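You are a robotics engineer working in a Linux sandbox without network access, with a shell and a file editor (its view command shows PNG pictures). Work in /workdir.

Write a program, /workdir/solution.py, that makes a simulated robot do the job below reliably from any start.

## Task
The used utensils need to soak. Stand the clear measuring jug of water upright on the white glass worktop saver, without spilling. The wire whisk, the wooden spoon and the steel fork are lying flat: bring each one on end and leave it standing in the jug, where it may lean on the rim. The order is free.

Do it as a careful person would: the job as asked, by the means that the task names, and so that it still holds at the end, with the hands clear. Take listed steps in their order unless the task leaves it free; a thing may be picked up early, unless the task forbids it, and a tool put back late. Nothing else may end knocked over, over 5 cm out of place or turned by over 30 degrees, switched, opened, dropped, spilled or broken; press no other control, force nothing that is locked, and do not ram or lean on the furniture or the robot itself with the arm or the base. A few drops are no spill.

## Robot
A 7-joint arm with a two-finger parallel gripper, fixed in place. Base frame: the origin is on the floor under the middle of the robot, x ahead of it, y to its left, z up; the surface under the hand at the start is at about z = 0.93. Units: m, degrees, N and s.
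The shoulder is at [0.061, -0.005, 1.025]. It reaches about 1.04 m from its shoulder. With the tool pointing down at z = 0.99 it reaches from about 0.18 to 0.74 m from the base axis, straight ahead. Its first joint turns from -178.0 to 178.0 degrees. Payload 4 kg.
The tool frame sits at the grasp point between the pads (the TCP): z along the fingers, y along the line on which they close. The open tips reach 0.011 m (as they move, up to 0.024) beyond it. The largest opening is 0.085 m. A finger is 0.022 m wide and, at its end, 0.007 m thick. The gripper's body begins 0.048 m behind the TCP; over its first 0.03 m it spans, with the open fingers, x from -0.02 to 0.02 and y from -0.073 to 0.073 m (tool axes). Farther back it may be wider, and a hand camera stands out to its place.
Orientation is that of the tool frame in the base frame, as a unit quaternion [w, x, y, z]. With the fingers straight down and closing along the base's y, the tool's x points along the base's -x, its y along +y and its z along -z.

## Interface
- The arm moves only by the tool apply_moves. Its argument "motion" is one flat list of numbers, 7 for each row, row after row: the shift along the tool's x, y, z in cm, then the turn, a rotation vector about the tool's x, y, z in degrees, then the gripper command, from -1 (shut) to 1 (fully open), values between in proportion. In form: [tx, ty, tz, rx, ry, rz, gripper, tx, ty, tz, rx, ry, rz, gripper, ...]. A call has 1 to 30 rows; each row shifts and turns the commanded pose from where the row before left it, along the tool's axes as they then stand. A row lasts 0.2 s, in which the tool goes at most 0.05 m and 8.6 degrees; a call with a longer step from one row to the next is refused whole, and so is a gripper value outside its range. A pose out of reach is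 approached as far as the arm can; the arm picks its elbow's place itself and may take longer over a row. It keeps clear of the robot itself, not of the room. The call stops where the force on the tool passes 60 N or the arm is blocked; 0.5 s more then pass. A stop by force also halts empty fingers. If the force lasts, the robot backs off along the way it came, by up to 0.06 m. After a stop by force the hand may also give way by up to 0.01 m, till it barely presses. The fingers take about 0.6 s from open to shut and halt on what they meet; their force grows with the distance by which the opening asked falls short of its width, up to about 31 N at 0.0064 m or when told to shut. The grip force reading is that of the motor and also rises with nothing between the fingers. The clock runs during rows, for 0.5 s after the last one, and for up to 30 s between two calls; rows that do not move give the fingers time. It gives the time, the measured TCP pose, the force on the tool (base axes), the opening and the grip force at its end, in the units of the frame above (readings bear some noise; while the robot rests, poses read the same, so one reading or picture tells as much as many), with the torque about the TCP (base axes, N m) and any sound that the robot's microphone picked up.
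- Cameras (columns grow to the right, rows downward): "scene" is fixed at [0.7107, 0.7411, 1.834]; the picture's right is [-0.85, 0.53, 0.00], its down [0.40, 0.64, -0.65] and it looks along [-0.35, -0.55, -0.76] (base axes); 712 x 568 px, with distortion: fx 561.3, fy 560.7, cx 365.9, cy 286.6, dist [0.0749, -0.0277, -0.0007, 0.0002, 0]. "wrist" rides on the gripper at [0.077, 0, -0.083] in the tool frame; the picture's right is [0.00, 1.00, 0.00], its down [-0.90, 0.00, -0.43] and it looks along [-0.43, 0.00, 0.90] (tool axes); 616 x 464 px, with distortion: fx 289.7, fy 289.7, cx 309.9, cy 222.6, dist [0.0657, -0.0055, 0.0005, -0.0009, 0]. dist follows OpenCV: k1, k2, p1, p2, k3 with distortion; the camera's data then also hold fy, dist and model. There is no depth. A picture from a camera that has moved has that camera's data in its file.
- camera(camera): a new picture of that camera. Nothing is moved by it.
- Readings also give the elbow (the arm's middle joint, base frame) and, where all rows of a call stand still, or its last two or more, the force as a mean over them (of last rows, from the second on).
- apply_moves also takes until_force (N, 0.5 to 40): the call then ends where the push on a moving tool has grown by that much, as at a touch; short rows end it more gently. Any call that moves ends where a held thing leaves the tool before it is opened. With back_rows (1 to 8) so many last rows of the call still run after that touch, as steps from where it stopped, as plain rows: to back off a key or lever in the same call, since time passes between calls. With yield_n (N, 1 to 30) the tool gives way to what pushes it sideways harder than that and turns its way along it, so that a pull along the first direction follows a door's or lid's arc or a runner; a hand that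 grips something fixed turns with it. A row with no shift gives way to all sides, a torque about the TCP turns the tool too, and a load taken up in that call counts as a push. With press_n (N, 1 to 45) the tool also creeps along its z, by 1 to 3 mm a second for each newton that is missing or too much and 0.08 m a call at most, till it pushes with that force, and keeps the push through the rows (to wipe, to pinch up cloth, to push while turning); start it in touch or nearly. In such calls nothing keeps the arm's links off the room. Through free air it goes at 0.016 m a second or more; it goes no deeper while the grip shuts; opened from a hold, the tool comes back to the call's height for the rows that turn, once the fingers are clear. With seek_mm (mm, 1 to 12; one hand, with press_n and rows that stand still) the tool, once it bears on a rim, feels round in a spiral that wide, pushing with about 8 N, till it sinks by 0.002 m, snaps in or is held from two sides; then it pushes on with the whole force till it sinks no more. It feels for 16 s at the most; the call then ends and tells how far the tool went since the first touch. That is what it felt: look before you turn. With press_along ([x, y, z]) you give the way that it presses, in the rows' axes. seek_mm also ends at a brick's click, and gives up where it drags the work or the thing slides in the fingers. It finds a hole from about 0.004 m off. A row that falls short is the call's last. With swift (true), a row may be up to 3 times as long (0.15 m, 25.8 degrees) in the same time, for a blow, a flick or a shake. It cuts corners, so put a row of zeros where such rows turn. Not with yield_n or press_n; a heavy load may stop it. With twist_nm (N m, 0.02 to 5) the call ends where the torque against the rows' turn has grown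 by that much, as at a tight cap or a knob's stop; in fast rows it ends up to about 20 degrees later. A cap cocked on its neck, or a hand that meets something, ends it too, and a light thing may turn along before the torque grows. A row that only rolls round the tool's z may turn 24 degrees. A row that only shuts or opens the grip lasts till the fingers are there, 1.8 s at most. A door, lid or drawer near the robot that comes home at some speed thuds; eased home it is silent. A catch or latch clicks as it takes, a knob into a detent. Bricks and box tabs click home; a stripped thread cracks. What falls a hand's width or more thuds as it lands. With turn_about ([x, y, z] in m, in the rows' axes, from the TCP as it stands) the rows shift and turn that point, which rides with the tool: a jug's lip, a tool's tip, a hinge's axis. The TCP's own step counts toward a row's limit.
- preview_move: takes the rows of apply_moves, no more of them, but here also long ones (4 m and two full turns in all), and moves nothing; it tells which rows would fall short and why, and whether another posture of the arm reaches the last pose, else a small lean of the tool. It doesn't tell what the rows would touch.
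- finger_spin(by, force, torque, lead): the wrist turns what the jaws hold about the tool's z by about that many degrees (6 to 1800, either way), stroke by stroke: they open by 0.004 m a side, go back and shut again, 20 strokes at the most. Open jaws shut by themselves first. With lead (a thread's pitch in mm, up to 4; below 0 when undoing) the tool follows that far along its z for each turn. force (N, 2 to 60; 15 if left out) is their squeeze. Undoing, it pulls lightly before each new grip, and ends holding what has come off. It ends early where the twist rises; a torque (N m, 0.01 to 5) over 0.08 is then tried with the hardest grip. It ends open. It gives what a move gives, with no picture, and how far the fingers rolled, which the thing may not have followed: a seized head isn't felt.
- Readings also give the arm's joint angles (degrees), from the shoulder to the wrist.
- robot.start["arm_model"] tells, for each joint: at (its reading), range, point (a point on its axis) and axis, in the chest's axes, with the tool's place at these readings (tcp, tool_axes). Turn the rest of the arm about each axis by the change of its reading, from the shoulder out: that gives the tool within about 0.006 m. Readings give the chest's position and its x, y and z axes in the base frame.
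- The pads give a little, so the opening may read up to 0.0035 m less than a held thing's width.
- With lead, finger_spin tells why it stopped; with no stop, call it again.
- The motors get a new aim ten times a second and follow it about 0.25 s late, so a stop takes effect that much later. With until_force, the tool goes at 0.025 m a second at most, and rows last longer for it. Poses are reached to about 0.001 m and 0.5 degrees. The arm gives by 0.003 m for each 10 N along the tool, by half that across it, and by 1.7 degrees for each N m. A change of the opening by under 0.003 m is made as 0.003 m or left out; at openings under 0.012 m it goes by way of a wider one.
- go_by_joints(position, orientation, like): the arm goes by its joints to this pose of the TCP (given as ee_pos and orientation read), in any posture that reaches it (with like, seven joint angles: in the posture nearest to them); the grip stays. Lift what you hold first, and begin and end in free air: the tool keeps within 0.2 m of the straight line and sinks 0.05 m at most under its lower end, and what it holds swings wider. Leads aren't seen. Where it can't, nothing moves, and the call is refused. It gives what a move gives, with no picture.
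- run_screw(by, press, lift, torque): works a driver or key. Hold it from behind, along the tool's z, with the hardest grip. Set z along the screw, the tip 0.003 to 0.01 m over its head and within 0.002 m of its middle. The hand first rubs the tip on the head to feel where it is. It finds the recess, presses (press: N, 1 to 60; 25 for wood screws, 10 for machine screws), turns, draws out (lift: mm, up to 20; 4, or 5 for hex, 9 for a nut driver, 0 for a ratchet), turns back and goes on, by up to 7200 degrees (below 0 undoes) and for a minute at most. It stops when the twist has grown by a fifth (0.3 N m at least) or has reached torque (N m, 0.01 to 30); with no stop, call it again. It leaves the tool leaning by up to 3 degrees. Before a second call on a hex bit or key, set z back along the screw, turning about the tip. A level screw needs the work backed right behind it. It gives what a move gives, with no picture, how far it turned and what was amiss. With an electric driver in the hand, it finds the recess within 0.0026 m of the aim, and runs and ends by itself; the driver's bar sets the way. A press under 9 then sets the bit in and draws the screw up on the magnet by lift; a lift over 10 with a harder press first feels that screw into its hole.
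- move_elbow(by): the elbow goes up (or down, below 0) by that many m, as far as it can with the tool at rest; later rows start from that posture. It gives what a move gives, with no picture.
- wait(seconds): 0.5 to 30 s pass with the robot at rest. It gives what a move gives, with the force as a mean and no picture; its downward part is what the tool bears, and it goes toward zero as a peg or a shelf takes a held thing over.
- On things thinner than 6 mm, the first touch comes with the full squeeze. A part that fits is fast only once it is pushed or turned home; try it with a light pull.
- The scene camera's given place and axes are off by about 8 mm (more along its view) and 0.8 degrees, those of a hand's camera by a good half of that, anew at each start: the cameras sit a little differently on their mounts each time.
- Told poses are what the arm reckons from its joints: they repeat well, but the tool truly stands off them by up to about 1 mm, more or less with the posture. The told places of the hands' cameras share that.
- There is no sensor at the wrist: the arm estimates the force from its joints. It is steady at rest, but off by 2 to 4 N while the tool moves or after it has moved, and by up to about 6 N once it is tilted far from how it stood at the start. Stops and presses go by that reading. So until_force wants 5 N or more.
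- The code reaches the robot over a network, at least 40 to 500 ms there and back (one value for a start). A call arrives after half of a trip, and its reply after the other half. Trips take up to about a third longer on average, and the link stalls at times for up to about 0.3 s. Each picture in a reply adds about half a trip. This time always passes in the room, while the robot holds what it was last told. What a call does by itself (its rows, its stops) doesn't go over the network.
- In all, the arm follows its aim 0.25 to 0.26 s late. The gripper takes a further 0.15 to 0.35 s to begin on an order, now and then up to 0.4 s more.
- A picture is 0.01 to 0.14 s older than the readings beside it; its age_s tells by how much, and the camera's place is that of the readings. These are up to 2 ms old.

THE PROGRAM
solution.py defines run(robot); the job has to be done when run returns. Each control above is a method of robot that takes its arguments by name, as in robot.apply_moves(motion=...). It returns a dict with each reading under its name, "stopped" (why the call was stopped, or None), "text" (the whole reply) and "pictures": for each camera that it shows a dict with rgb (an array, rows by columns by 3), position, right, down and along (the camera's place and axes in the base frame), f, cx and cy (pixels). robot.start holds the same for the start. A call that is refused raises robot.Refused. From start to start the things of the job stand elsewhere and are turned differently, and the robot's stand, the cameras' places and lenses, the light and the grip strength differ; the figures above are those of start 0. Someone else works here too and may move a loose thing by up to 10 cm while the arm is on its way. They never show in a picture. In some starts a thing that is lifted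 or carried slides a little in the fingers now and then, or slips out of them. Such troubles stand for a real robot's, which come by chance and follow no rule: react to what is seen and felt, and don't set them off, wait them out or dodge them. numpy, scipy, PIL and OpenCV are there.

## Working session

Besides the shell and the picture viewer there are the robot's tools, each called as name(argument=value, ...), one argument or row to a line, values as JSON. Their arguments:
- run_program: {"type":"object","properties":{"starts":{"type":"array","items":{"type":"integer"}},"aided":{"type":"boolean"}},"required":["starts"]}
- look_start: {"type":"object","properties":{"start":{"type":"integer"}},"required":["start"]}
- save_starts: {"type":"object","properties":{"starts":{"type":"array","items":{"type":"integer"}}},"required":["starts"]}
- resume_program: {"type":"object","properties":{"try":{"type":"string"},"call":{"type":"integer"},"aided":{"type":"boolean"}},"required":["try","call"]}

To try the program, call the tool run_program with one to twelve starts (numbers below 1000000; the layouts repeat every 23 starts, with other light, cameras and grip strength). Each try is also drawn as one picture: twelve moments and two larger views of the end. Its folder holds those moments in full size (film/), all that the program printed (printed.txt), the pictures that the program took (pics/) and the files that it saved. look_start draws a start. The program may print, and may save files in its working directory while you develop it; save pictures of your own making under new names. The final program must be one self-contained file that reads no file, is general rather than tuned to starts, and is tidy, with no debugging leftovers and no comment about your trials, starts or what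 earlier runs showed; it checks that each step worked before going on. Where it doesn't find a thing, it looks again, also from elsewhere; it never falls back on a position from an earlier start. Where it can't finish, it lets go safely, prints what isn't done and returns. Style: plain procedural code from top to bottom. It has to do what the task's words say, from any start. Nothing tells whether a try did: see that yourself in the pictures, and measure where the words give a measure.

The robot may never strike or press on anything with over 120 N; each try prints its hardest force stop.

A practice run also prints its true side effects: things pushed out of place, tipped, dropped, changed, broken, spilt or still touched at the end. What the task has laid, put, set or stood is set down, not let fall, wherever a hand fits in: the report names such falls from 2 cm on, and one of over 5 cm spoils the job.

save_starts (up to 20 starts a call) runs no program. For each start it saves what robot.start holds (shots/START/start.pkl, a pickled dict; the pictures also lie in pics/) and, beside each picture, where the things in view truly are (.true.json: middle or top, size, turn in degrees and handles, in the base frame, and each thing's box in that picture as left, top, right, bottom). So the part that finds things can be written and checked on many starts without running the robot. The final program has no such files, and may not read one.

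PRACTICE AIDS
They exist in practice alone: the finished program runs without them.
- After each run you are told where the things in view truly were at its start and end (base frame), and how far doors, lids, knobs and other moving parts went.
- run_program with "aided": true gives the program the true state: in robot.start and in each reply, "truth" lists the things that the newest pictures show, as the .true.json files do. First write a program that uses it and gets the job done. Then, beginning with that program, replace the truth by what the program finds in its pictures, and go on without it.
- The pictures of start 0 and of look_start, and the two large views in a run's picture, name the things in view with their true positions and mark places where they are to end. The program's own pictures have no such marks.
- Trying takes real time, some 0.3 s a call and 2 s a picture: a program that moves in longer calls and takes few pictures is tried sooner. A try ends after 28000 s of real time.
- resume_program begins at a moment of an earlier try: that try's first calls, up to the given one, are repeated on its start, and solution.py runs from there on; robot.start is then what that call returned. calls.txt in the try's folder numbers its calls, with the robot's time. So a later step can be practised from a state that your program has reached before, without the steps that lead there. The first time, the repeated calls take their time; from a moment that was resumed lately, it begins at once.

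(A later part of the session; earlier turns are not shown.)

run_program(
  starts=[103,111,122,113],
  aided=true,
)

```text
start 103: the program ran to its end; ended at 911 s after 432 calls; force stops 0; side effects: none; picture: runs/041_start103/film.png
truly, at the start (base frame, m): measuring jug middle [0.416, -0.139, 1.002], turned -71.0 degrees; glass worktop saver middle [0.718, -0.225, 0.933], turned -179.0 degrees; whisk middle [0.449, 0.079, 0.957], turned -178.0 degrees; wooden spoon middle [0.508, 0.265, 0.938], turned -14.0 degrees; fork middle [0.384, 0.575, 0.935], turned 2.0 degrees
truly, at the end (base frame, m): measuring jug middle [0.716, -0.211, 1.009], turned 36.0 degrees; glass worktop saver middle [0.718, -0.225, 0.933], turned -179.0 degrees; whisk middle [0.738, -0.202, 1.062], turned -150.0 degrees; wooden spoon middle [0.748, -0.246, 1.088], turned 143.0 degrees; fork middle [0.697, -0.174, 1.034], turned -79.0 degrees
truly, parts that move: upper microwave door turns from 0 (shut) to 100 (open) degrees: 0 at the start, 0 to 0 on the way, 0 at the end; upper microwave power dial turns from 0 (shut) to 180 (open) degrees: 180 at the start, 180 to 180 on the way, 180 at the end; lower microwave door turns from 0 (shut) to 100 (open) degrees: 0 at the start, 0 to 0 on the way, 0 at the end; lower microwave power dial turns from 0 (shut) to 180 (open) degrees: 180 at the start, 180 to 180 on the way, 180 at the end; blind slat turns from -2 (shut) to 62 (open) degrees: 0 at the start, 0 to 0 on the way, 0 at the end; blind slat turns from -2 (shut) to 62 (open) degrees: 0 at the start, 0 to 0 on the way, 0 at the end; blind slat turns from -2 (shut) to 62 (open) degrees: 0 at the start, 0 to 0 on the way, 0 at the end; blind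 slat turns from -2 (shut) to 62 (open) degrees: 0 at the start, 0 to 0 on the way, 0 at the end
160.9 < stand_in_jug spoon False [0.524 0.119 1.239] open 0.0119
The spoon is laid down for a new grip.
262.8 < stand_in_jug spoon False [0.526 0.118 1.239] open 0.0116
The spoon is laid down for a new grip.
434.0 STOP : the held thing left the tool; th [0.44  0.43  1.054]
435.8 < stand_in_jug fork False [0.44  0.43  1.054] open 0.0
The fork slipped out of the fingers.
486.7 STOP : the held thing left the tool; th [0.468 0.413 1.031]
488.3 < stand_in_jug fork False [0.468 0.413 1.031] open 0.0
The fork slipped out of the fingers.
539.7 STOP : the held thing left the tool; th [0.483 0.4   1.02 ]
540.8 < stand_in_jug fork False [0.483 0.4   1.02 ] open 0.0
The fork slipped out of the fingers.
674.2 STOP : the held thing left the tool; th [0.546 0.131 1.004]
685.7 < stand_in_jug whisk False [0.55  0.124 1.049] open 0.0
The whisk slipped out of the fingers.
743.3 STOP : the held thing left the tool; th [0.525 0.12  1.248]
745.4 < stand_in_jug whisk False [0.525 0.12  1.248] open 0.0
The whisk slipped out of the fingers.
828.6 hang 1  | sp r47 a-10 z2..300 L10 | fo r47 a120 z3..192 | wh r36 a50 z-16..266 L28
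The whisk hangs on the rim and is set down anew.
849.1 hang 2  | sp r47 a-12 z2..300 L11 | fo r47 a120 z3..192 | wh r35 a52 z-16..266 L28
The whisk hangs on the rim and is set down anew.
860.7 hang 3  | sp r48 a-13 z2..300 L11 | fo r47 a120 z3..192 | wh r35 a48 z-16..266 L28
The whisk hangs on the rim and is set down anew.
880.6 hang 4  | sp r48 a-13 z2..300 L11 | fo r48 a121 z3..192 | wh r36 a50 z-16..266 L29
Done: the jug is on the saver with all three utensils in it.
905.2 END  | sp r48 a-13 z2..300 L11 | fo r48 a121 z3..192 | wh r36 a50 z-16..266 L29

start 111: the program ran to its end; ended at 841 s after 371 calls; force stops 0; side effects: none; picture: runs/041_start111/film.png
truly, at the start (base frame, m): measuring jug middle [0.434, -0.139, 1.002], turned 87.0 degrees; glass worktop saver middle [0.718, -0.175, 0.933], turned -179.0 degrees; whisk middle [0.453, 0.136, 0.957], turned -3.0 degrees; wooden spoon middle [0.41, 0.301, 0.938], turned 168.0 degrees; fork middle [0.448, 0.514, 0.935], turned 178.0 degrees; upper microwave door middle [0.564, -0.516, 1.314], turned to 0.0 degrees (shut 0.0, open 100.0); lower microwave door middle [0.525, -0.513, 1.062], turned to 0.0 degrees (shut 0.0, open 100.0)
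truly, at the end (base frame, m): measuring jug middle [0.729, -0.165, 1.009], turned 39.0 degrees; glass worktop saver middle [0.718, -0.175, 0.933], turned -179.0 degrees; whisk middle [0.764, -0.157, 1.101], turned -160.0 degrees; wooden spoon middle [0.762, -0.199, 1.089], turned 141.0 degrees; fork middle [0.709, -0.133, 1.033], turned -76.0 degrees
truly, parts that move: upper microwave door turns from 0 (shut) to 100 (open) degrees: 0 at the start, 0 to 0 on the way, 0 at the end; lower microwave door turns from 0 (shut) to 100 (open) degrees: 0 at the start, 0 to 0 on the way, 0 at the end; upper microwave timer dial turns from 0 (shut) to 300 (open) degrees: 0 at the start, 0 to 0 on the way, 0 at the end; lower microwave power dial turns from 0 (shut) to 180 (open) degrees: 180 at the start, 180 to 180 on the way, 180 at the end; lower microwave timer dial turns from 0 (shut) to 300 (open) degrees: 0 at the start, 0 to 0 on the way, 0 at the end; blind slat turns from -2 (shut) to 62 (open) degrees: 0 at the start, 0 to 0 on the way, 0 at the end; blind slat turns from -2 (shut) to 62 (open) degrees: 0 at the start, 0 to 0 on the way, 0 at the end; blind slat turns from -2 (shut) to 62 (open) degrees: 0 at the start, 0 to 0 on the way, 0 at the end
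161.4 < stand_in_jug spoon False [0.516 0.15  1.239] open 0.012
The spoon is laid down for a new grip.
230.9 < pick spoon False [0.471 0.285 0.988] open 0.0853
The spoon could not be gripped where seen.
268.2 STOP : the held thing left the tool; th [0.526 0.35  1.004]
272.2 NOT ARRIVED ['travel', 'move', 'in_hand', 'stand_in_jug'] [-2. -1. -1.] 3.5 [ 25.  63. -22.  18.   1. 118. -51.]
276.7 NOT ARRIVED ['travel', 'move', 'in_hand', 'stand_in_jug'] [  -2.   -1. -103.] 0.5 [ 24.  64. -23.  18.  -1. 117. -50.]
280.5 NOT ARRIVED ['travel', 'swing', 'lift', 'w'] [-51.  64. -46.] 0.0 [ 24.  62. -23.  20.  -1. 118. -51.]
280.5 < stand_in_jug spoon False [0.525 0.343 1.004] open 0.0
The spoon slipped out of the fingers.
443.0 in hand fork [-6.1  0.6  9.2] call 200
533.1 < stand_in_jug whisk False [0.517 0.148 1.248] open 0.0204
The whisk is laid down for a new grip.
635.9 < stand_in_jug whisk False [0.516 0.147 1.248] open 0.02
The whisk is laid down for a new grip.
755.9 hang 1  | sp r50 a-11 z2..302 L8 | fo r45 a118 z3..190 | wh r34 a66 z-12..268 L32
The whisk hangs on the rim and is set down anew.
776.8 hang 2  | sp r50 a-11 z2..302 L8 | fo r45 a118 z3..190 | wh r45 a58 z22..282 L44
The whisk hangs on the rim and is set down anew.
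788.8 hang 3  | sp r48 a-13 z2..302 L9 | fo r45 a118 z3..190 | wh r49 a39 z33..295 L52
The whisk hangs on the rim and is set down anew.
809.8 hang 4  | sp r48 a-13 z2..302 L9 | fo r45 a118 z3..190 | wh r49 a39 z33..295 L52
Done: the jug is on the saver with all three utensils in it.
834.9 END  | sp r48 a-13 z2..302 L9 | fo r45 a118 z3..190 | wh r49 a39 z33..295 L52

start 122: the program ran to its end; ended at 744 s after 356 calls; force stops 0; side effects: none; picture: runs/041_start122/film.png
truly, at the start (base frame, m): measuring jug middle [0.31, -0.082, 1.002], turned 172.0 degrees; glass worktop saver middle [0.65, -0.158, 0.933], turned -7.0 degrees; whisk middle [0.45, 0.15, 0.957], turned 180.0 degrees; wooden spoon middle [0.349, 0.297, 0.938], turned -162.0 degrees; fork middle [0.26, 0.491, 0.935], turned -74.0 degrees
truly, at the end (base frame, m): measuring jug middle [0.661, -0.146, 1.009], turned 39.0 degrees; glass worktop saver middle [0.65, -0.158, 0.933], turned -7.0 degrees; whisk middle [0.678, -0.144, 1.067], turned -159.0 degrees; wooden spoon middle [0.694, -0.18, 1.088], turned 142.0 degrees; fork middle [0.637, -0.107, 1.035], turned -75.0 degrees
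truly, parts that move: upper microwave door turns from 0 (shut) to 100 (open) degrees: 0 at the start, 0 to 0 on the way, 0 at the end; lower microwave door turns from 0 (shut) to 100 (open) degrees: 0 at the start, 0 to 0 on the way, 0 at the end; lower microwave power dial turns from 0 (shut) to 180 (open) degrees: 180 at the start, 180 to 180 on the way, 180 at the end; blind slat turns from -2 (shut) to 62 (open) degrees: 0 at the start, 0 to 0 on the way, 0 at the end; blind slat turns from -2 (shut) to 62 (open) degrees: 0 at the start, 0 to 0 on the way, 0 at the end; blind slat turns from -2 (shut) to 62 (open) degrees: 0 at the start, 0 to 0 on the way, 0 at the end; blind slat turns from -2 (shut) to 62 (open) degrees: 0 at the start, 0 to 0 on the way, 0 at the end; blind slat turns from -2 (shut) to 62 (open) degrees: 0 at the start, 0 to 0 on the way, 0 at the end
151.5 < stand_in_jug spoon False [0.515 0.152 1.239] open 0.0121
The spoon is laid down for a new grip.
232.1 NOT ARRIVED ['travel', 'move', 'in_hand', 'stand_in_jug'] [  1.   0. -23.] 0.1 [ 32.  46. -13.  42.  -2. 117. -26.]
233.1 NOT ARRIVED ['travel', 'move', 'lift', 'w'] [  5.   3. -12.] 0.8 [ 31.  46. -13.  42.  -2. 117. -26.]
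233.1 < stand_in_jug spoon False [0.419 0.318 1.062] open 0.0117
The spoon is laid down for a new grip.
490.6 < stand_in_jug whisk False [0.517 0.15  1.249] open 0.0205
The whisk is laid down for a new grip.
564.1 NOT ARRIVED ['travel', 'move', 'in_hand', 'stand_in_jug'] [  0.  -1. -59.] 0.5 [ 12.  50.  -6.  38.  -3. 117. -16.]
565.1 NOT ARRIVED ['travel', 'move', 'lift', 'w'] [  5.   2. -12.] 0.9 [ 11.  49.  -6.  38.  -3. 117. -17.]
565.1 < stand_in_jug whisk False [0.541 0.148 1.042] open 0.0205
The whisk is laid down for a new grip.
662.1 hang 1  | sp r51 a-8 z2..300 L11 | fo r50 a119 z3..193 | wh r34 a65 z-12..267 L32
The whisk hangs on the rim and is set down anew.
681.5 hang 2  | sp r50 a-10 z2..300 L12 | fo r50 a119 z3..193 | wh r33 a58 z-13..271 L33
The whisk hangs on the rim and is set down anew.
692.2 hang 3  | sp r51 a-14 z1..300 L12 | fo r50 a119 z3..193 | wh r31 a36 z-15..274 L35
The whisk hangs on the rim and is set down anew.
712.0 hang 4  | sp r51 a-14 z1..300 L12 | fo r50 a119 z3..193 | wh r31 a36 z-15..274 L35
Done: the jug is on the saver with all three utensils in it.
737.7 END  | sp r51 a-14 z1..300 L12 | fo r50 a119 z3..193 | wh r31 a36 z-15..274 L35

start 113: the program ran to its end; ended at 935 s after 366 calls; force stops 0; side effects: none; picture: runs/041_start113/film.png
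truly, at the start (base frame, m): measuring jug middle [0.127, -0.354, 1.002], turned 121.0 degrees; glass worktop saver middle [0.384, -0.631, 0.933], turned 136.0 degrees; whisk middle [0.392, -0.16, 0.956], turned -43.0 degrees; wooden spoon middle [0.513, -0.104, 0.938], turned -50.0 degrees; fork middle [0.634, 0.039, 0.935], turned -38.0 degrees
truly, at the end (base frame, m): measuring jug middle [0.387, -0.608, 1.009], turned -9.0 degrees; glass worktop saver middle [0.384, -0.631, 0.933], turned 136.0 degrees; whisk middle [0.399, -0.619, 1.067], turned 153.0 degrees; wooden spoon middle [0.383, -0.655, 1.088], turned 96.0 degrees; fork middle [0.4, -0.564, 1.035], turned -123.0 degrees
truly, parts that move: upper microwave door turns from 0 (shut) to 100 (open) degrees: 0 at the start, 0 to 0 on the way, 0 at the end; lower microwave door turns from 0 (shut) to 100 (open) degrees: 0 at the start, 0 to 0 on the way, 0 at the end; blind slat turns from -2 (shut) to 62 (open) degrees: 0 at the start, 0 to 0 on the way, 0 at the end; blind slat turns from -2 (shut) to 62 (open) degrees: 0 at the start, 0 to 0 on the way, 0 at the end; blind slat turns from -2 (shut) to 62 (open) degrees: 0 at the start, 0 to 0 on the way, 0 at the end; blind slat turns from -2 (shut) to 62 (open) degrees: 0 at the start, 0 to 0 on the way, 0 at the end; blind slat turns from -2 (shut) to 62 (open) degrees: 0 at the start, 0 to 0 on the way, 0 at the end; blind slat turns from -2 (shut) to 62 (open) degrees: 0 at the start, 0 to 0 on the way, 0 at the end
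176.5 < stand_in_jug spoon False [ 0.477 -0.239  1.239] open 0.012
The spoon is laid down for a new grip.
290.6 < stand_in_jug spoon False [ 0.477 -0.237  1.239] open 0.012
The spoon is laid down for a new grip.
603.0 < stand_in_jug whisk False [ 0.476 -0.239  1.248] open 0.0199
The whisk is laid down for a new grip.
712.2 < stand_in_jug whisk False [ 0.475 -0.239  1.248] open 0.0199
The whisk is laid down for a new grip.
841.5 hang 1  | sp r50 a-8 z2..300 L10 | fo r51 a120 z3..193 | wh r33 a65 z-12..268 L33
The whisk hangs on the rim and is set down anew.
864.3 hang 2  | sp r49 a-14 z2..299 L12 | fo r51 a120 z3..193 | wh r30 a39 z-15..274 L35
The whisk hangs on the rim and is set down anew.
877.3 hang 3  | sp r49 a-14 z2..299 L12 | fo r51 a120 z3..193 | wh r30 a39 z-15..274 L35
The whisk hangs on the rim and is set down anew.
900.0 hang 4  | sp r49 a-14 z2..299 L12 | fo r51 a120 z3..193 | wh r30 a39 z-15..274 L35
Done: the jug is on the saver with all three utensils in it.
928.0 END  | sp r49 a-14 z2..299 L12 | fo r51 a120 z3..193 | wh r30 a39 z-15..274 L35
```

```bash
cd /workdir && wc -l dev/core2.py dev/shapes.py dev/see.py dev/job.py dev/wrap.py && cat dev/build.sh && cat dev/job.py
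```

```text
  213 dev/core2.py
   57 dev/shapes.py
  236 dev/see.py
  432 dev/job.py
  100 dev/wrap.py
 1038 total
#!/bin/bash
cd /workdir
cat dev/core2.py dev/shapes.py dev/see.py dev/job.py > dev/final.py
if [ "$1" = final ]; then cp dev/final.py solution.py; else cat dev/final.py dev/wrap.py > solution.py; fi
python3 -c "import ast;ast.parse(open('/workdir/solution.py').read())" && wc -l solution.py


# ---------------------------------------------------------------- looking round

def get_bearings():
    """Find the saver and calibrate the wrist camera on it; give the pictures taken."""
    go_home(60)
    for azimuths in ((60, 25, -10, -45), (-80, -55, -25, 5, 35, 65, 95)):
        pictures = look_from(survey_pose(a) for a in azimuths)
        saver = find_saver(pictures)
        if saver is not None:
            break
    else:
        raise Trouble("the worktop saver is not found")
    a = azimuth(saver)
    target = polar(a, radius(saver) - 0.12, WORKTOP)
    pictures += look_from(view_pose(polar(a, 0.42, 1.33), target, heading(a + top)) for top in (80, -80))
    go_home(a)
    pictures.append(look())
    state["mount"], state["saver"] = calibrate(pictures, saver)
    return pictures


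def survey(wanted, others, attempt):
    """Look over the worktop, more widely each time, till a thing is seen: its place and those of others."""
    a = azimuth(state["saver"])
    near = [survey_pose(a + d) for d in ((0, -25) if wanted == "jug" else (35, 70))]
    wide = [survey_pose(a + d) for d in (100, 65, 30, 0, -30)]
    askew = [view_pose(polar(a + d, 0.36, 1.37), polar(a + d, 0.52, WORKTOP), heading(a + d + 60))
             for d in (-30, -5, 20, 45, 70, 95)]
    go_home(a + 35)
    for poses in (near, wide, askew)[attempt // 5:]:
        pictures = look_from(poses)
        place = locate(wanted, pictures)
        if place is not None:
            return place, seen_in(pictures, others)
    return None, {}


def seen_in(pictures, names):
    places = {name: locate(name, pictures) for name in names}
    return {name: place for name, place in places.items() if place is not None}


def check_jug(spot):
    """Look at a spot on the saver from two sides: the pictures, and the jug's place if it is seen there."""
    ways = [heading(azimuth(spot) + d) for d in (0, -42)]
    pictures = look_from(view_pose(spot - way * 0.28 + UP * 0.41, spot + UP * 0.07, way) for way in ways)
    saver = find_saver(pictures)
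    if saver is not None and np.hypot(*(saver - state["saver"])[:2]) > 0.015:
        state["saver"] = saver
    return pictures, locate("jug", pictures, spot, 0.13)


def spine(name, place):
    """Points along a lying utensil."""
    half = UTENSILS[name]["length"] / 2
    return place[:3] + np.outer(np.linspace(-half, half, 31), heading(place[3]))


def clearance(points, things):
    """The least level distance from some points to the spines of some lying utensils."""
    gaps = [np.linalg.norm((points[:, None] - spine(name, place))[..., :2], axis=2).min()
            for name, place in things.items()]
    return min(gaps, default=1.0)


# ---------------------------------------------------------------- the jug

def rim_grasp(jug, facing):
    """The pinch on the plain rim between handle and spout, slanted like the wall, camera towards facing."""
    out = heading(jug[3] + PINCH_AT)
    x = np.cross(UP, out)
    R = axes(x if x @ facing > 0 else -x, -UP - out * 0.1)
    return jug[:3] + out * 0.0575 + UP * JUG_HEIGHT + R[:, 2] * 0.012, R


def pinch_jug(jug):
    """Shut the fingers on the jug's rim after two closer looks; its place then, or None."""
    out = heading(azimuth(jug))
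    top = look_from([view_pose(jug[:3] + UP * 0.36 - out * 0.03, jug[:3], out)])
    jug = locate("jug", top, jug, 0.13)
    if jug is None:
        return None
    p, R = rim_grasp(jug, out)
    if not swing(p - R[:, 2] * 0.045, R):
        return None
    close = [look()]
    again = locate("jug", close, jug, 0.04, close_up=True)
    astride = abs(saver_margin(jug)) < JUG_FOOT         # on the saver's edge it leans, so the rim's place counts
    if again is None or np.hypot(*(again - jug)[:2]) > (0.025 if astride else 0.006):
        return None
    jug = np.r_[again[:2], jug[2:]] if astride else refine("jug", top + close, jug)
    fingers(0.04)
    if not move(*rim_grasp(jug, R[:, 0]), step=0.005, until_force=8):
        return None
    fingers(0)
    return jug if holding() else None


def carry_jug(jug, goal, things):
    """Carry the pinched jug low and by feel, and set it down: at the goal, or short of it where it sinks or catches."""
    p, R = pose()
    Q = turn(UP, azimuth(goal) + 178 - jug[3] - PINCH_AT)      # the pinched side ends towards the robot
    whisk_in_way = clearance(np.linspace(jug[:3], goal, 20), things) < 0.085
    high = p + UP * (0.065 if whisk_in_way else 0.022)
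    carried = (move(high, R, step=0.005) and holding()
               and swing(level(goal + Q @ (p - jug[:3]), high[2]), Q @ R, step=0.015, turn_step=4,
                         per_call=6, until_force=7))
    if holding():
        if not carried:
            move(pose()[0] + unit(level(jug[:3] - goal, 0)) * 0.02, step=0.004)
        move(level(pose()[0], p[2] - jug[2] + WORKTOP - 0.004), step=0.002, until_force=7)
    fingers(0.04)
    p, R = pose()
    move(p - R[:, 2] * 0.06, step=0.015)
    return carried and move(p - R[:, 2] * 0.06 + UP * 0.04 - heading(azimuth(goal)) * 0.15)


def jug_goal():
    """The middle of the saver, or somewhat nearer where that is a long reach."""
    middle = level(state["saver"], SAVER_TOP)
    return middle - heading(azimuth(middle)) * np.clip(radius(middle) - 0.68, 0, 0.065)


def at_goal(jug):
    return jug is not None and np.hypot(*(jug[:3] - jug_goal())[:2]) < 0.025


def jug_to_saver(jug, things):
    """See to it that the jug stands well on the saver; give its place there."""
    for attempt in range(14):
        if jug is None:
            jug, things = survey("jug", ["whisk"], attempt)
        if jug is None:
            raise Trouble("the jug is not found")
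        if not at_goal(jug):
            jug = pinch_jug(jug)
            if jug is None or not carry_jug(jug, jug_goal(), things):
                print("The jug", "could not be gripped where seen." if jug is None else "slid or caught on the way.")
                withdraw(WORKTOP + JUG_HEIGHT + 0.07)
                jug = None
                continue
        jug = check_jug(jug_goal())[1]
        if at_goal(jug):
            return jug
    raise Trouble("the jug could not be stood on the saver")


# ---------------------------------------------------------------- picking up a utensil

def handle_grasp(name, place, at):
    """The grasp from above at a point of a utensil, camera on the handle's side, shut tips just off the support."""
    p = place[:3] + heading(place[3]) * at
    p[2] = support(p)
    R = downward(p + UP * 0.024, place[3] + 180)
    open_tip = UTENSILS[name]["width"] / 2 + 0.016, 0.023
    corners = np.array([[x, y * side, z] for x in (-0.011, 0.011) for side in (1, -1)
                        for y, z in (open_tip, (0.01, 0.024))])
    return p + UP * (corners @ -R[2]).max() - level(R[:, 2], 0) * 0.02, R


def room_beside(jug, p, R):
    """The room that the hand and its camera leave round the jug."""
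    return min(np.hypot(*(p - jug[:3])[:2]) - 0.125, np.hypot(*(p + R @ CAMERA - jug[:3])[:2]) - 0.105)


def grasp_room(name, place, at, things, jug):
    """The least room that a grasp has to spare: from other utensils, from the jug and in the arm's reach."""
    p, R = handle_grasp(name, place, at)
    tips = np.array([p + R[:, 1] * side * (UTENSILS[name]["width"] / 2 + 0.015) for side in (1, -1)])
    return min(clearance(tips, things) - 0.022, room_beside(jug, p, R) - 0.035, 0.695 - radius(p))


def pick(name, place, at):
    """Shut the fingers on a utensil after two closer looks; its place then, or None."""
    high = level(handle_grasp(name, place, at)[0], WORKTOP + 0.16)
    if not swing(high, downward(high, place[3] + 180)):
        return None
    pictures = [look()]
    seen = locate(name, pictures, place, 0.05)
    if seen is None or apart(seen, place) > 0.03:
        return None
    low = handle_grasp(name, seen, at)[0] + UP * 0.035
    if not move(low, downward(low, seen[3] + 180), step=0.025):
        return None
    pictures.append(look())
    if likeness(name, pictures[1:], refine(name, pictures[1:], seen)) < FAINTLY_LIKE:
        return None
    place = refine(name, pictures, seen)
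    p, R = handle_grasp(name, place, at)
    fingers(UTENSILS[name]["width"] + 0.022)
    move(p, R, step=0.004, until_force=9)
    if pose()[0][2] > p[2] + 0.003:
        return None
    fingers(0)
    return place if holding() else None


def lift(towards):
    """Raise what is held clear of the other utensils, already heading for the middle of the worktop."""
    p, R = pose()
    up = polar(azimuth(p) + np.clip(towards - azimuth(p), -8, 8), np.clip(radius(p), 0.30, 0.60), WORKTOP + 0.12)
    return (move(p + UP * 0.02 - heading(azimuth(p)) * 0.008, step=0.008)
            and swing(up, R, step=0.02) and holding())


def lay_down(name, p, R, span):
    """Set the held utensil down and let go at this pose; the arc of this span brings a drooping one flat."""
    def arc_down(s):
        angle = np.radians(70 * (1 - s))
        q = p + UP * (0.02 + 1.1 * span * np.sin(angle)) - level(R[:, 0], 0) * span * (1 - np.cos(angle))
        return q, downward(q, bearing(R[:, 0]))

    if holding() and swing(*arc_down(0), step=0.03):
        travel(arc_down, step=0.01, until_force=12)
    if holding():
        move(p, R, step=0.004, until_force=9)
    fingers(UTENSILS[name]["width"] + 0.022)


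def free_shift(name, place, things, jug):
    """The shortest shift that brings a utensil to open worktop within easy reach, or None."""
    span = np.arange(-0.4, 0.41, 0.02)
    for shift in sorted(floor_plan(span, span, 0).reshape(-1, 3), key=np.linalg.norm):
        there = place + [*shift, 0]
        points = spine(name, there)
        if (15 < azimuth(there) - azimuth(jug) < 62 and 0.42 < radius(there) < 0.63
                and max(saver_margin(point) for point in points) < -0.01 and clearance(points, things) > 0.045
                and grasp_room(name, there, UTENSILS[name]["grasp"], things, jug) > 0.025):
            return shift
    return None


def move_aside(name, place, things, jug):
    """Take an awkwardly lying utensil where it is best reached and lay it on open worktop; False if that is unsafe."""
    at = max(UTENSILS[name]["spare"], key=lambda at: grasp_room(name, place, at, things, jug))
    shift = free_shift(name, place, things, jug)
    if shift is None or room_beside(jug, *handle_grasp(name, place, at)) < 0:
        return False
    if pick(name, place, at) is not None:
        p, R = pose()
        there = p + shift + UP * (WORKTOP - support(p))
        if not lift(azimuth(there)) and not holding():
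            print(f"The {name} slipped out of the fingers.")
        lay_down(name, there, R, 0.09)
    return True


# ---------------------------------------------------------------- standing a utensil in the jug

def standing_pose(name, held, jug, off, height, lean):
    """The tool pose with the utensil's foot so far off the jug's axis and above its floor, leaning so much."""
    u, a = UTENSILS[name], azimuth(jug)
    foot, axis = held
    side = heading(a + u["side"])
    R = axes(tip_over(side, lean) @ UP, heading(a + u["come"])) @ axes(axis, [0, 0, 1]).T
    return jug[:3] + side * off + UP * (JUG_FLOOR + u["ball"] + height) - R @ foot, R


def in_hand(name, place):
    """The foot of the utensil just grasped and the direction up its handle, in the tool's frame."""
    u = UTENSILS[name]
    p, R = pose()
    ahead = heading(place[3])
    sag = turn([0, 1, 0], u["sag"])
    foot = place[:3] + ahead * u["foot"][0] + UP * u["foot"][1]
    axis = -ahead * np.cos(np.radians(u["slope"])) - UP * np.sin(np.radians(u["slope"]))
    return sag @ R.T @ (foot - p), sag @ R.T @ axis


def sits_true(name, held, picture):
    return True


def stage_pose(jug, pitch, z):
    """Beside the saver, where a held utensil is brought from flat (pitch 0) on end (pitch 90)."""
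    a = azimuth(jug)
    return polar(a + STAGE, 0.48, z), tip_over(-heading(a - 12), pitch) @ axes(heading(a - 12), -UP)


def lower_into_jug(name, held, jug):
    """Feel the way down to the jug's floor nearly upright, then lean to the rim; back up if the floor is not met."""
    u = UTENSILS[name]

    def descent(s):
        return standing_pose(name, held, jug, u["enter"], 0.21 * (1 - s), 0.3 * u["lean"] * s)

    if travel(lambda s: descent(0.94 * s), step=0.007, until_force=8):
        move(pose()[0] - UP * 0.032, step=0.0015, until_force=7)
    height = pose()[0][2] - descent(1)[0][2]
    if not (-0.017 < height < 0.02 and holding()):
        travel(lambda s: descent((1 - height / 0.21) * (1 - s)), step=0.01)
        return False
    move(pose()[0] + UP * 0.003, step=0.002)
    travel(lambda s: standing_pose(name, held, jug, u["enter"] + (u["rest"] - u["enter"]) * s, height + 0.0015,
                                   u["lean"] * (0.3 + 0.7 * s)), step=0.005, until_force=8)
    return True


def hangs_out(picture):
    return False


def let_sink():
    """Give the whisk's ball time to sink; where it stays up, take the handle again and set it down anew."""
    p, R = pose()
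    for attempt in range(5):
        pause(7)
        if not hangs_out(look()):
            return
        print("The whisk hangs on the rim and is set down anew.")
        move(p + R[:, 0] * 0.02, R, step=0.004)
        fingers(0)
        move(p - R[:, 0] * 0.006, R, step=0.002, until_force=7)
        move(pose()[0] + UP * 0.002)
        fingers(0.085)


def let_go(name, back):
    """Open the fingers round a standing utensil and draw the hand away."""
    if UTENSILS[name]["ball"]:
        fingers(0.085)
        let_sink()
    else:
        fingers(0.04)
    p, R = pose()
    move(p - R[:, 2] * 0.05 + UP * 0.005, step=0.006, until_force=8)
    move(p - R[:, 2] * 0.05 + UP * 0.08 + back * 0.10, step=0.03)


def stand_in_jug(name, place, jug):
    """Bring the grasped utensil on end, stand it in the jug and let go; False where it never got there."""
    u, a = UTENSILS[name], azimuth(jug)
    held = in_hand(name, place)
    flat = WORKTOP + 0.14
    upright = jug[2] + 0.2 - held[0][0] + u["ball"]
    if not (lift(a + STAGE) and swing(*stage_pose(jug, 0, flat), step=0.03) and holding()
            and swing(*stage_pose(jug, 55, flat + 0.6 * (upright - flat)), step=0.03) and holding()):
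        return False
    picture = look()
    seen = locate("jug", [picture], jug, 0.12)
    if seen is None or not sits_true(name, held, picture):
        return False
    if np.hypot(*(seen - jug)[:2]) > 0.008:
        jug = seen
    if not (swing(*stage_pose(jug, 90, upright), step=0.03) and holding()):
        return False
    p, R = standing_pose(name, held, jug, u["enter"], 0.21, 0)
    back = -heading(a + u["come"])
    swing(p + back * 0.08, R, step=0.03)
    if holding() and move(p, R, step=0.02) and holding() and lower_into_jug(name, held, jug):
        let_go(name, back)
        return True
    move(p + back * 0.12, R, step=0.02)
    swing(*stage_pose(jug, 90, upright), step=0.03)
    return False


def utensil_to_jug(name, lying, jug):
    """Stand one utensil in the jug: whether that worked, and the jug's place."""
    u = UTENSILS[name]
    stood = False
    for attempt in range(14):
        place, things = survey(name, [other for other in lying if other != name], attempt)
        if place is None:
            if not stood:
                print(f"The {name} is not seen lying anywhere within reach.")
            return stood, jug
        stood = False
        if grasp_room(name, place, u["grasp"], things, jug) < 0 or clearance(spine(name, place), things) < 0.012:
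            if not move_aside(name, place, things, jug):
                print(f"The {name} lies where the hand cannot take it safely.")
                break
            withdraw(WORKTOP + 0.14)
            continue
        place = pick(name, place, u["grasp"])
        if place is None:
            print(f"The {name} could not be gripped where seen.")
            withdraw(WORKTOP + 0.14)
            continue
        p, R = pose()
        stood = stand_in_jug(name, place, jug)
        swing(*stage_pose(jug, 0, WORKTOP + 0.29), step=0.03)
        if not stood:
            print(f"The {name}", "is laid down for a new grip." if holding() else "slipped out of the fingers.")
            lay_down(name, p, R, u["foot"][0] + u["ball"] - u["grasp"])
            withdraw(WORKTOP + 0.14)
        go_home(azimuth(jug) + 20)
        pictures, jug = check_jug(jug[:3])
        if jug is None or saver_margin(jug) < JUG_FOOT:
            jug = jug_to_saver(jug, {})
        if stood and locate(name, pictures, jug, 0.4) is None:
            return True, jug
    return False, jug


# ---------------------------------------------------------------- the job

def withdraw(z):
    """Let go and rise to at least this height."""
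    fingers(max(state["reading"]["opening"], 0.035))
    p, R = pose()
    if p[2] < z:
        move(p + UP * 0.03, step=0.015)
        up = polar(azimuth(p), min(radius(p), 0.62), z + 0.02)
        move(up, downward(up, bearing(R[:, 0])), step=0.03)


def give_up():
    """Set down whatever is still held, and let go."""
    if state["grip"] == -1 and holding():
        move(level(pose()[0], WORKTOP + 0.02), step=0.005, until_force=8)
    withdraw(WORKTOP + 0.2)


def run(robot):
    state.update(robot=robot, reading=robot.start, grip=1.0, mount=np.zeros(6))
    todo = ["jug", *UTENSILS]
    try:
        pictures = get_bearings()
        jug = jug_to_saver(locate("jug", pictures), seen_in(pictures, ["whisk"]))
        todo.remove("jug")
        for name in UTENSILS:
            done, jug = utensil_to_jug(name, todo, jug)
            if done:
                todo.remove(name)
        swing(*survey_pose(azimuth(jug) + 20))
    except (Trouble, robot.Refused) as trouble:
        print("Stopped:", trouble)
        give_up()
    print("Not done: " + ", ".join(todo) if todo else "Done: the jug is on the saver with all three utensils in it.")
```

```bash
cd /workdir && cat dev/core2.py dev/shapes.py
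```

```text
"""Stand the measuring jug on the worktop saver, then stand the spoon, the fork and the whisk in it.

Things are found by fitting their outlines to the edges in wrist pictures. The jug is carried by a pinch on
its rim; each utensil is taken by its handle, brought on end and lowered head first till it meets the floor.
"""
import numpy as np
import cv2
from scipy.optimize import least_squares
from scipy.spatial.transform import Rotation as Rot

UP = np.array([0.0, 0.0, 1.0])
SHOULDER = np.array([0.06, 0.0, 1.025])
ARM = 0.722                 # shoulder to wrist, with the elbow still a little bent
HAND = 0.312                # wrist to TCP
CAMERA = np.array([0.077, 0.0, -0.083])
CAMERA_PITCH = 25.5
WORKTOP = 0.93
SAVER_TOP = WORKTOP + 0.007
SAVER_HALF = np.array([0.15, 0.215, 0.0])
JUG_HEIGHT = 0.145
JUG_FLOOR = 0.004
JUG_FOOT = 0.052            # the radius of its bottom
PINCH_AT = 125              # degrees round the rim from the jug's handle
STAGE = 33                  # degrees of azimuth from the jug to where a utensil is brought on end
LIKE_ENOUGH = {"jug": 0.42, "spoon": 0.68, "fork": 0.52, "whisk": 0.52}
FAINTLY_LIKE = 0.2          # enough where the hand hides part of a thing, or for the clear jug on the white saver

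# In the order in which they go in. Along a lying utensil, from its middle towards its head:
#   grasp, spare  where it is held for standing it up, and where else for moving it aside
#   foot          the end that will stand (along, above the worktop); for the whisk, the middle of its ball
#   slope, sag    how far its axis rises towards the head, and how far the head droops once lifted
# At the jug, with directions counted from the arm's line of reach:
#   come, side    the heading of the level hand, and the side that the utensil leans to
#   enter, rest   the foot's distance from the jug's axis towards that side, at the rim and on the floor
UTENSILS = {
    "spoon": dict(length=0.30, width=0.013, grasp=-0.065, spare=(-0.11, -0.065, -0.02, 0.03),
                  foot=(0.150, 0.008), ball=0.0, slope=0.0, sag=1.0,
                  come=-12, side=-10, enter=0.010, rest=0.033, lean=7.0),
    "fork": dict(length=0.19, width=0.010, grasp=-0.073, spare=(-0.07, -0.025, 0.02),
                 foot=(0.095, 0.0005), ball=0.0, slope=0.0, sag=1.0,
                 come=-60, side=120, enter=0.018, rest=0.031, lean=6.0),
    "whisk": dict(length=0.29, width=0.020, grasp=-0.085, spare=(-0.11, -0.075, -0.04),
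                  foot=(0.100, 0.027), ball=0.0445, slope=4.0, sag=0.5,
                  come=-36, side=54, enter=-0.008, rest=-0.010, lean=26.0)}

state = {}


class Trouble(Exception):
    """The job cannot go on."""


# ---------------------------------------------------------------- geometry

def unit(v):
    return np.asarray(v, float) / np.linalg.norm(v)


def wrap(degrees):
    return (degrees + 180.0) % 360.0 - 180.0


def heading(degrees):
    return np.array([np.cos(np.radians(degrees)), np.sin(np.radians(degrees)), 0.0])


def bearing(v):
    return np.degrees(np.arctan2(v[1], v[0]))


def azimuth(p):
    return bearing(p[:3] - SHOULDER)


def radius(p):
    return np.hypot(*(p[:2] - SHOULDER[:2]))


def polar(a, r, z):
    return level(SHOULDER + heading(a) * r, z)


def level(p, z):
    return np.array([p[0], p[1], z])


def turn(axis, degrees):
    return Rot.from_rotvec(unit(axis) * np.radians(degrees)).as_matrix()


def axes(x, z):
    """The frame with exactly this x axis whose z axis comes nearest to z."""
    y = unit(np.cross(z, x))
    return np.column_stack([unit(x), y, np.cross(unit(x), y)])


def tip_over(direction, degrees):
    """The turn that leans UP towards a level direction."""
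    return turn(np.cross(UP, direction), degrees)


def downward(p, yaw):
    """Fingers down at p, slanted away from the shoulder as far as the reach demands."""
    for slant in range(0, 45):
        R = tip_over(-heading(azimuth(p)), slant) @ axes(heading(yaw), -UP)
        if np.linalg.norm(p - HAND * R[:, 2] - SHOULDER) <= ARM:
            break
    return R


def slant_of(R):
    return np.degrees(np.arccos(np.clip(-R[2, 2], -1, 1)))


# ---------------------------------------------------------------- motion

def pose():
    w, x, y, z = state["reading"]["orientation"]
    return np.array(state["reading"]["ee_pos"], float), Rot.from_quat([x, y, z, w]).as_matrix()


def follow(way, per_call=30, **how):
    """Go through a list of tool poses; tell whether the last one was reached."""
    p0, R0 = pose()
    rows = []
    for p, R in way:
        spin = np.degrees(Rot.from_matrix(R0.T @ R).as_rotvec())
        rows.append([*(R0.T @ (p - p0) * 100), *spin, state["grip"]])
        p0, R0 = p, R
    for first in range(0, len(rows), per_call):
        motion = [float(v) for row in rows[first:first + per_call] for v in row]
        state["reading"] = state["robot"].apply_moves(motion=motion, **how)
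        if state["reading"]["stopped"] or not arrived(*way[:first + per_call][-1]):
            return False
    return True


def arrived(p, R):
    p0, R0 = pose()
    return np.linalg.norm(p - p0) < 0.008 and Rot.from_matrix(R0.T @ R).magnitude() < 0.06


def travel(path, step=0.04, turn_step=8.0, **how):
    """Follow path(s) for s from 0 to 1 in rows no longer than the given steps."""
    fine = [path(s) for s in np.linspace(0, 1, 21)]
    rows = max(max(np.linalg.norm(p1 - p0) / step,
                   np.degrees(Rot.from_matrix(R0.T @ R1).magnitude()) / turn_step)
               for (p0, R0), (p1, R1) in zip(fine, fine[1:]))
    count = max(1, int(np.ceil(rows * 20)))
    return follow([path((k + 1) / count) for k in range(count)], **how)


def move(p1, R1=None, **how):
    """Go in a straight line."""
    p0, R0 = pose()
    spin = Rot.from_matrix(R0.T @ (R0 if R1 is None else R1)).as_rotvec()
    return travel(lambda s: (p0 + (p1 - p0) * s, R0 @ Rot.from_rotvec(spin * s).as_matrix()), **how)


def polar_terms(p, R):
    """A pose as azimuth, radius, height, and the tool's yaw and slant relative to that azimuth."""
    R = turn(UP, -azimuth(p)) @ R
    hinge = np.cross(-UP, R[:, 2])
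    slant = hinge / max(np.linalg.norm(hinge), 1e-9) * np.radians(slant_of(R))
    yaw = bearing(Rot.from_rotvec(-slant).apply(R[:, 0]))
    return np.array([azimuth(p), radius(p), p[2], yaw, *slant])


def swing(p1, R1, **how):
    """Go round the shoulder, never winding the last joint past its stop."""
    a, b = polar_terms(*pose()), polar_terms(p1, R1)
    if abs(a[3]) > 140 and a[3] * state["reading"]["joint angles"][6] < 0:
        a[3] -= 360 * np.sign(a[3])
    if abs(a[3]) > 140 and abs(wrap(b[3] - a[3])) < 30:
        b[3] = a[3] + wrap(b[3] - a[3])

    def path(s):
        t = a + (b - a) * s
        R = turn(UP, t[0]) @ Rot.from_rotvec(t[4:]).as_matrix() @ axes(heading(t[3]), -UP)
        return polar(*t[:3]), R
    return travel(path, **how)


def fingers(width):
    state["grip"] = float(np.clip(width / 0.085 * 2 - 1, -1, 1))
    follow([pose()] * 2)


def pause(seconds):
    state["reading"] = state["robot"].wait(seconds=seconds)


def holding():
    return state["reading"]["opening"] > 0.002


def view_pose(eye, target, top):
    """The tool pose that puts the wrist camera at eye, looking at target, picture's top towards top."""
    along = unit(target - eye)
    R = axes(top - along * (top @ along), along) @ turn([0, 1, 0], CAMERA_PITCH)
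    return eye - R @ CAMERA, R


def survey_pose(a):
    return view_pose(polar(a, 0.40, 1.39), polar(a, 0.455, WORKTOP), heading(a))


def go_home(a):
    """Take up the survey pose at this azimuth, with the elbow upright."""
    p, R = survey_pose(a)
    x, y, z, w = (float(v) for v in Rot.from_matrix(R).as_quat())
    state["reading"] = state["robot"].go_by_joints(
        position=[float(v) for v in p], orientation=[w, x, y, z], like=[float(a), -11, 0, 82, 0, 77, 0])


# ---------------------------------------------------------------- outlines of the things
# In a thing's own frame: x towards a utensil's head or the jug's handle, z up from its support.

def stroke(corners, weight, number):
    """Rows of point, tangent, weight and number along a line; a weight below 0 means that no edge belongs there."""
    corners = np.array(corners, float)
    run = np.r_[0, np.cumsum(np.linalg.norm(np.diff(corners, axis=0), axis=1))]
    at = np.linspace(0, run[-1], int(np.clip(run[-1] / 0.004, 3, 60)) + 1)
    points = np.column_stack([np.interp(at, run, c) for c in corners.T])
    steps = np.diff(points, axis=0)
    return np.column_stack([points[1:] - steps / 2, steps / np.linalg.norm(steps, axis=1, keepdims=True),
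                            np.tile([weight / len(steps), number], (len(steps), 1))])


def outline(*halves):
    """A mirror-symmetric outline from the strokes of its left half, the main one (handle or rim) first."""
    left = np.vstack([stroke(corners, weight, k) for k, (weight, corners) in enumerate(halves)])
    rows = np.vstack([left, left * [1, -1, 1, 1, -1, 1, 1, 1]])
    rows[:, 6] /= rows[rows[:, 6] > 0, 6].sum()
    return rows


def arc(x, a, b, z, start=0, end=180):
    return [(x + a * np.cos(t), b * np.sin(t), z) for t in np.radians(np.linspace(start, end, 25))]


OUTLINES = {
    "jug": outline(
        (6, arc(0, 0.059, 0.059, 0.145, 0, 144)),
        (1.5, [(-0.0477, 0.0347, 0.145), (-0.0635, 0.016, 0.145), (-0.073, 0, 0.145)]),
        (1, [(0.062, 0.011, 0.134), (0.09, 0.011, 0.134)]),
        (5, arc(0, 0.0525, 0.0525, 0.069)),
        (2, arc(0, 0.05, 0.05, 0.008))),
    "spoon": outline(
        (6, [(-0.143, 0.0065, 0.0075), (0.063, 0.0055, 0.0085)]),
        (1, arc(-0.143, 0.0065, 0.0065, 0.0075, 90, 180)),
        (4, arc(0.108, 0.043, 0.0245, 0.01, 0, 165)),
        (-1, [(-0.18, 0.0065, 0.0075), (-0.155, 0.0065, 0.0075)])),
    "fork": outline(
        (6, [(-0.095, 0.005, 0.0045), (0.041, 0.005, 0.011)]),
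        (0.7, [(-0.095, 0, 0.0045), (-0.095, 0.005, 0.0045)]),
        (0.7, [(0.042, 0.006, 0.011), (0.042, 0.012, 0.011)]),
        (0.7, [(0.058, 0, 0.0065), (0.058, 0.009, 0.0065)]),
        (2, [(0.043, 0.0115, 0.011), (0.058, 0.0115, 0.0065), (0.095, 0.0115, 0.007)]),
        (1, [(0.06, 0.0035, 0.006), (0.095, 0.0035, 0.007)]),
        (-1, [(-0.13, 0.005, 0.0045), (-0.1, 0.005, 0.0045)]),
        (-1, [(0.1, 0.007, 0.007), (0.125, 0.007, 0.007)]),
        (-1, [(0.0, 0.013, 0.01), (0.036, 0.013, 0.01)])),
    "whisk": outline(
        (5, [(-0.13, 0.009, 0.012), (-0.022, 0.009, 0.02)]),
        (1, [(-0.13, 0, 0.016), (-0.13, 0.008, 0.012)]),
        (0.7, [(-0.018, 0, 0.024), (-0.018, 0.007, 0.02)]),
        (3, [(-0.016, 0.004, 0.02), (0.04, 0.0165, 0.025), (0.1, 0.026, 0.03)]),
        (2, arc(0.1, 0.0445, 0.026, 0.03, 0, 90)),
        (-1, [(-0.175, 0.01, 0.01), (-0.145, 0.01, 0.01)]))}
```

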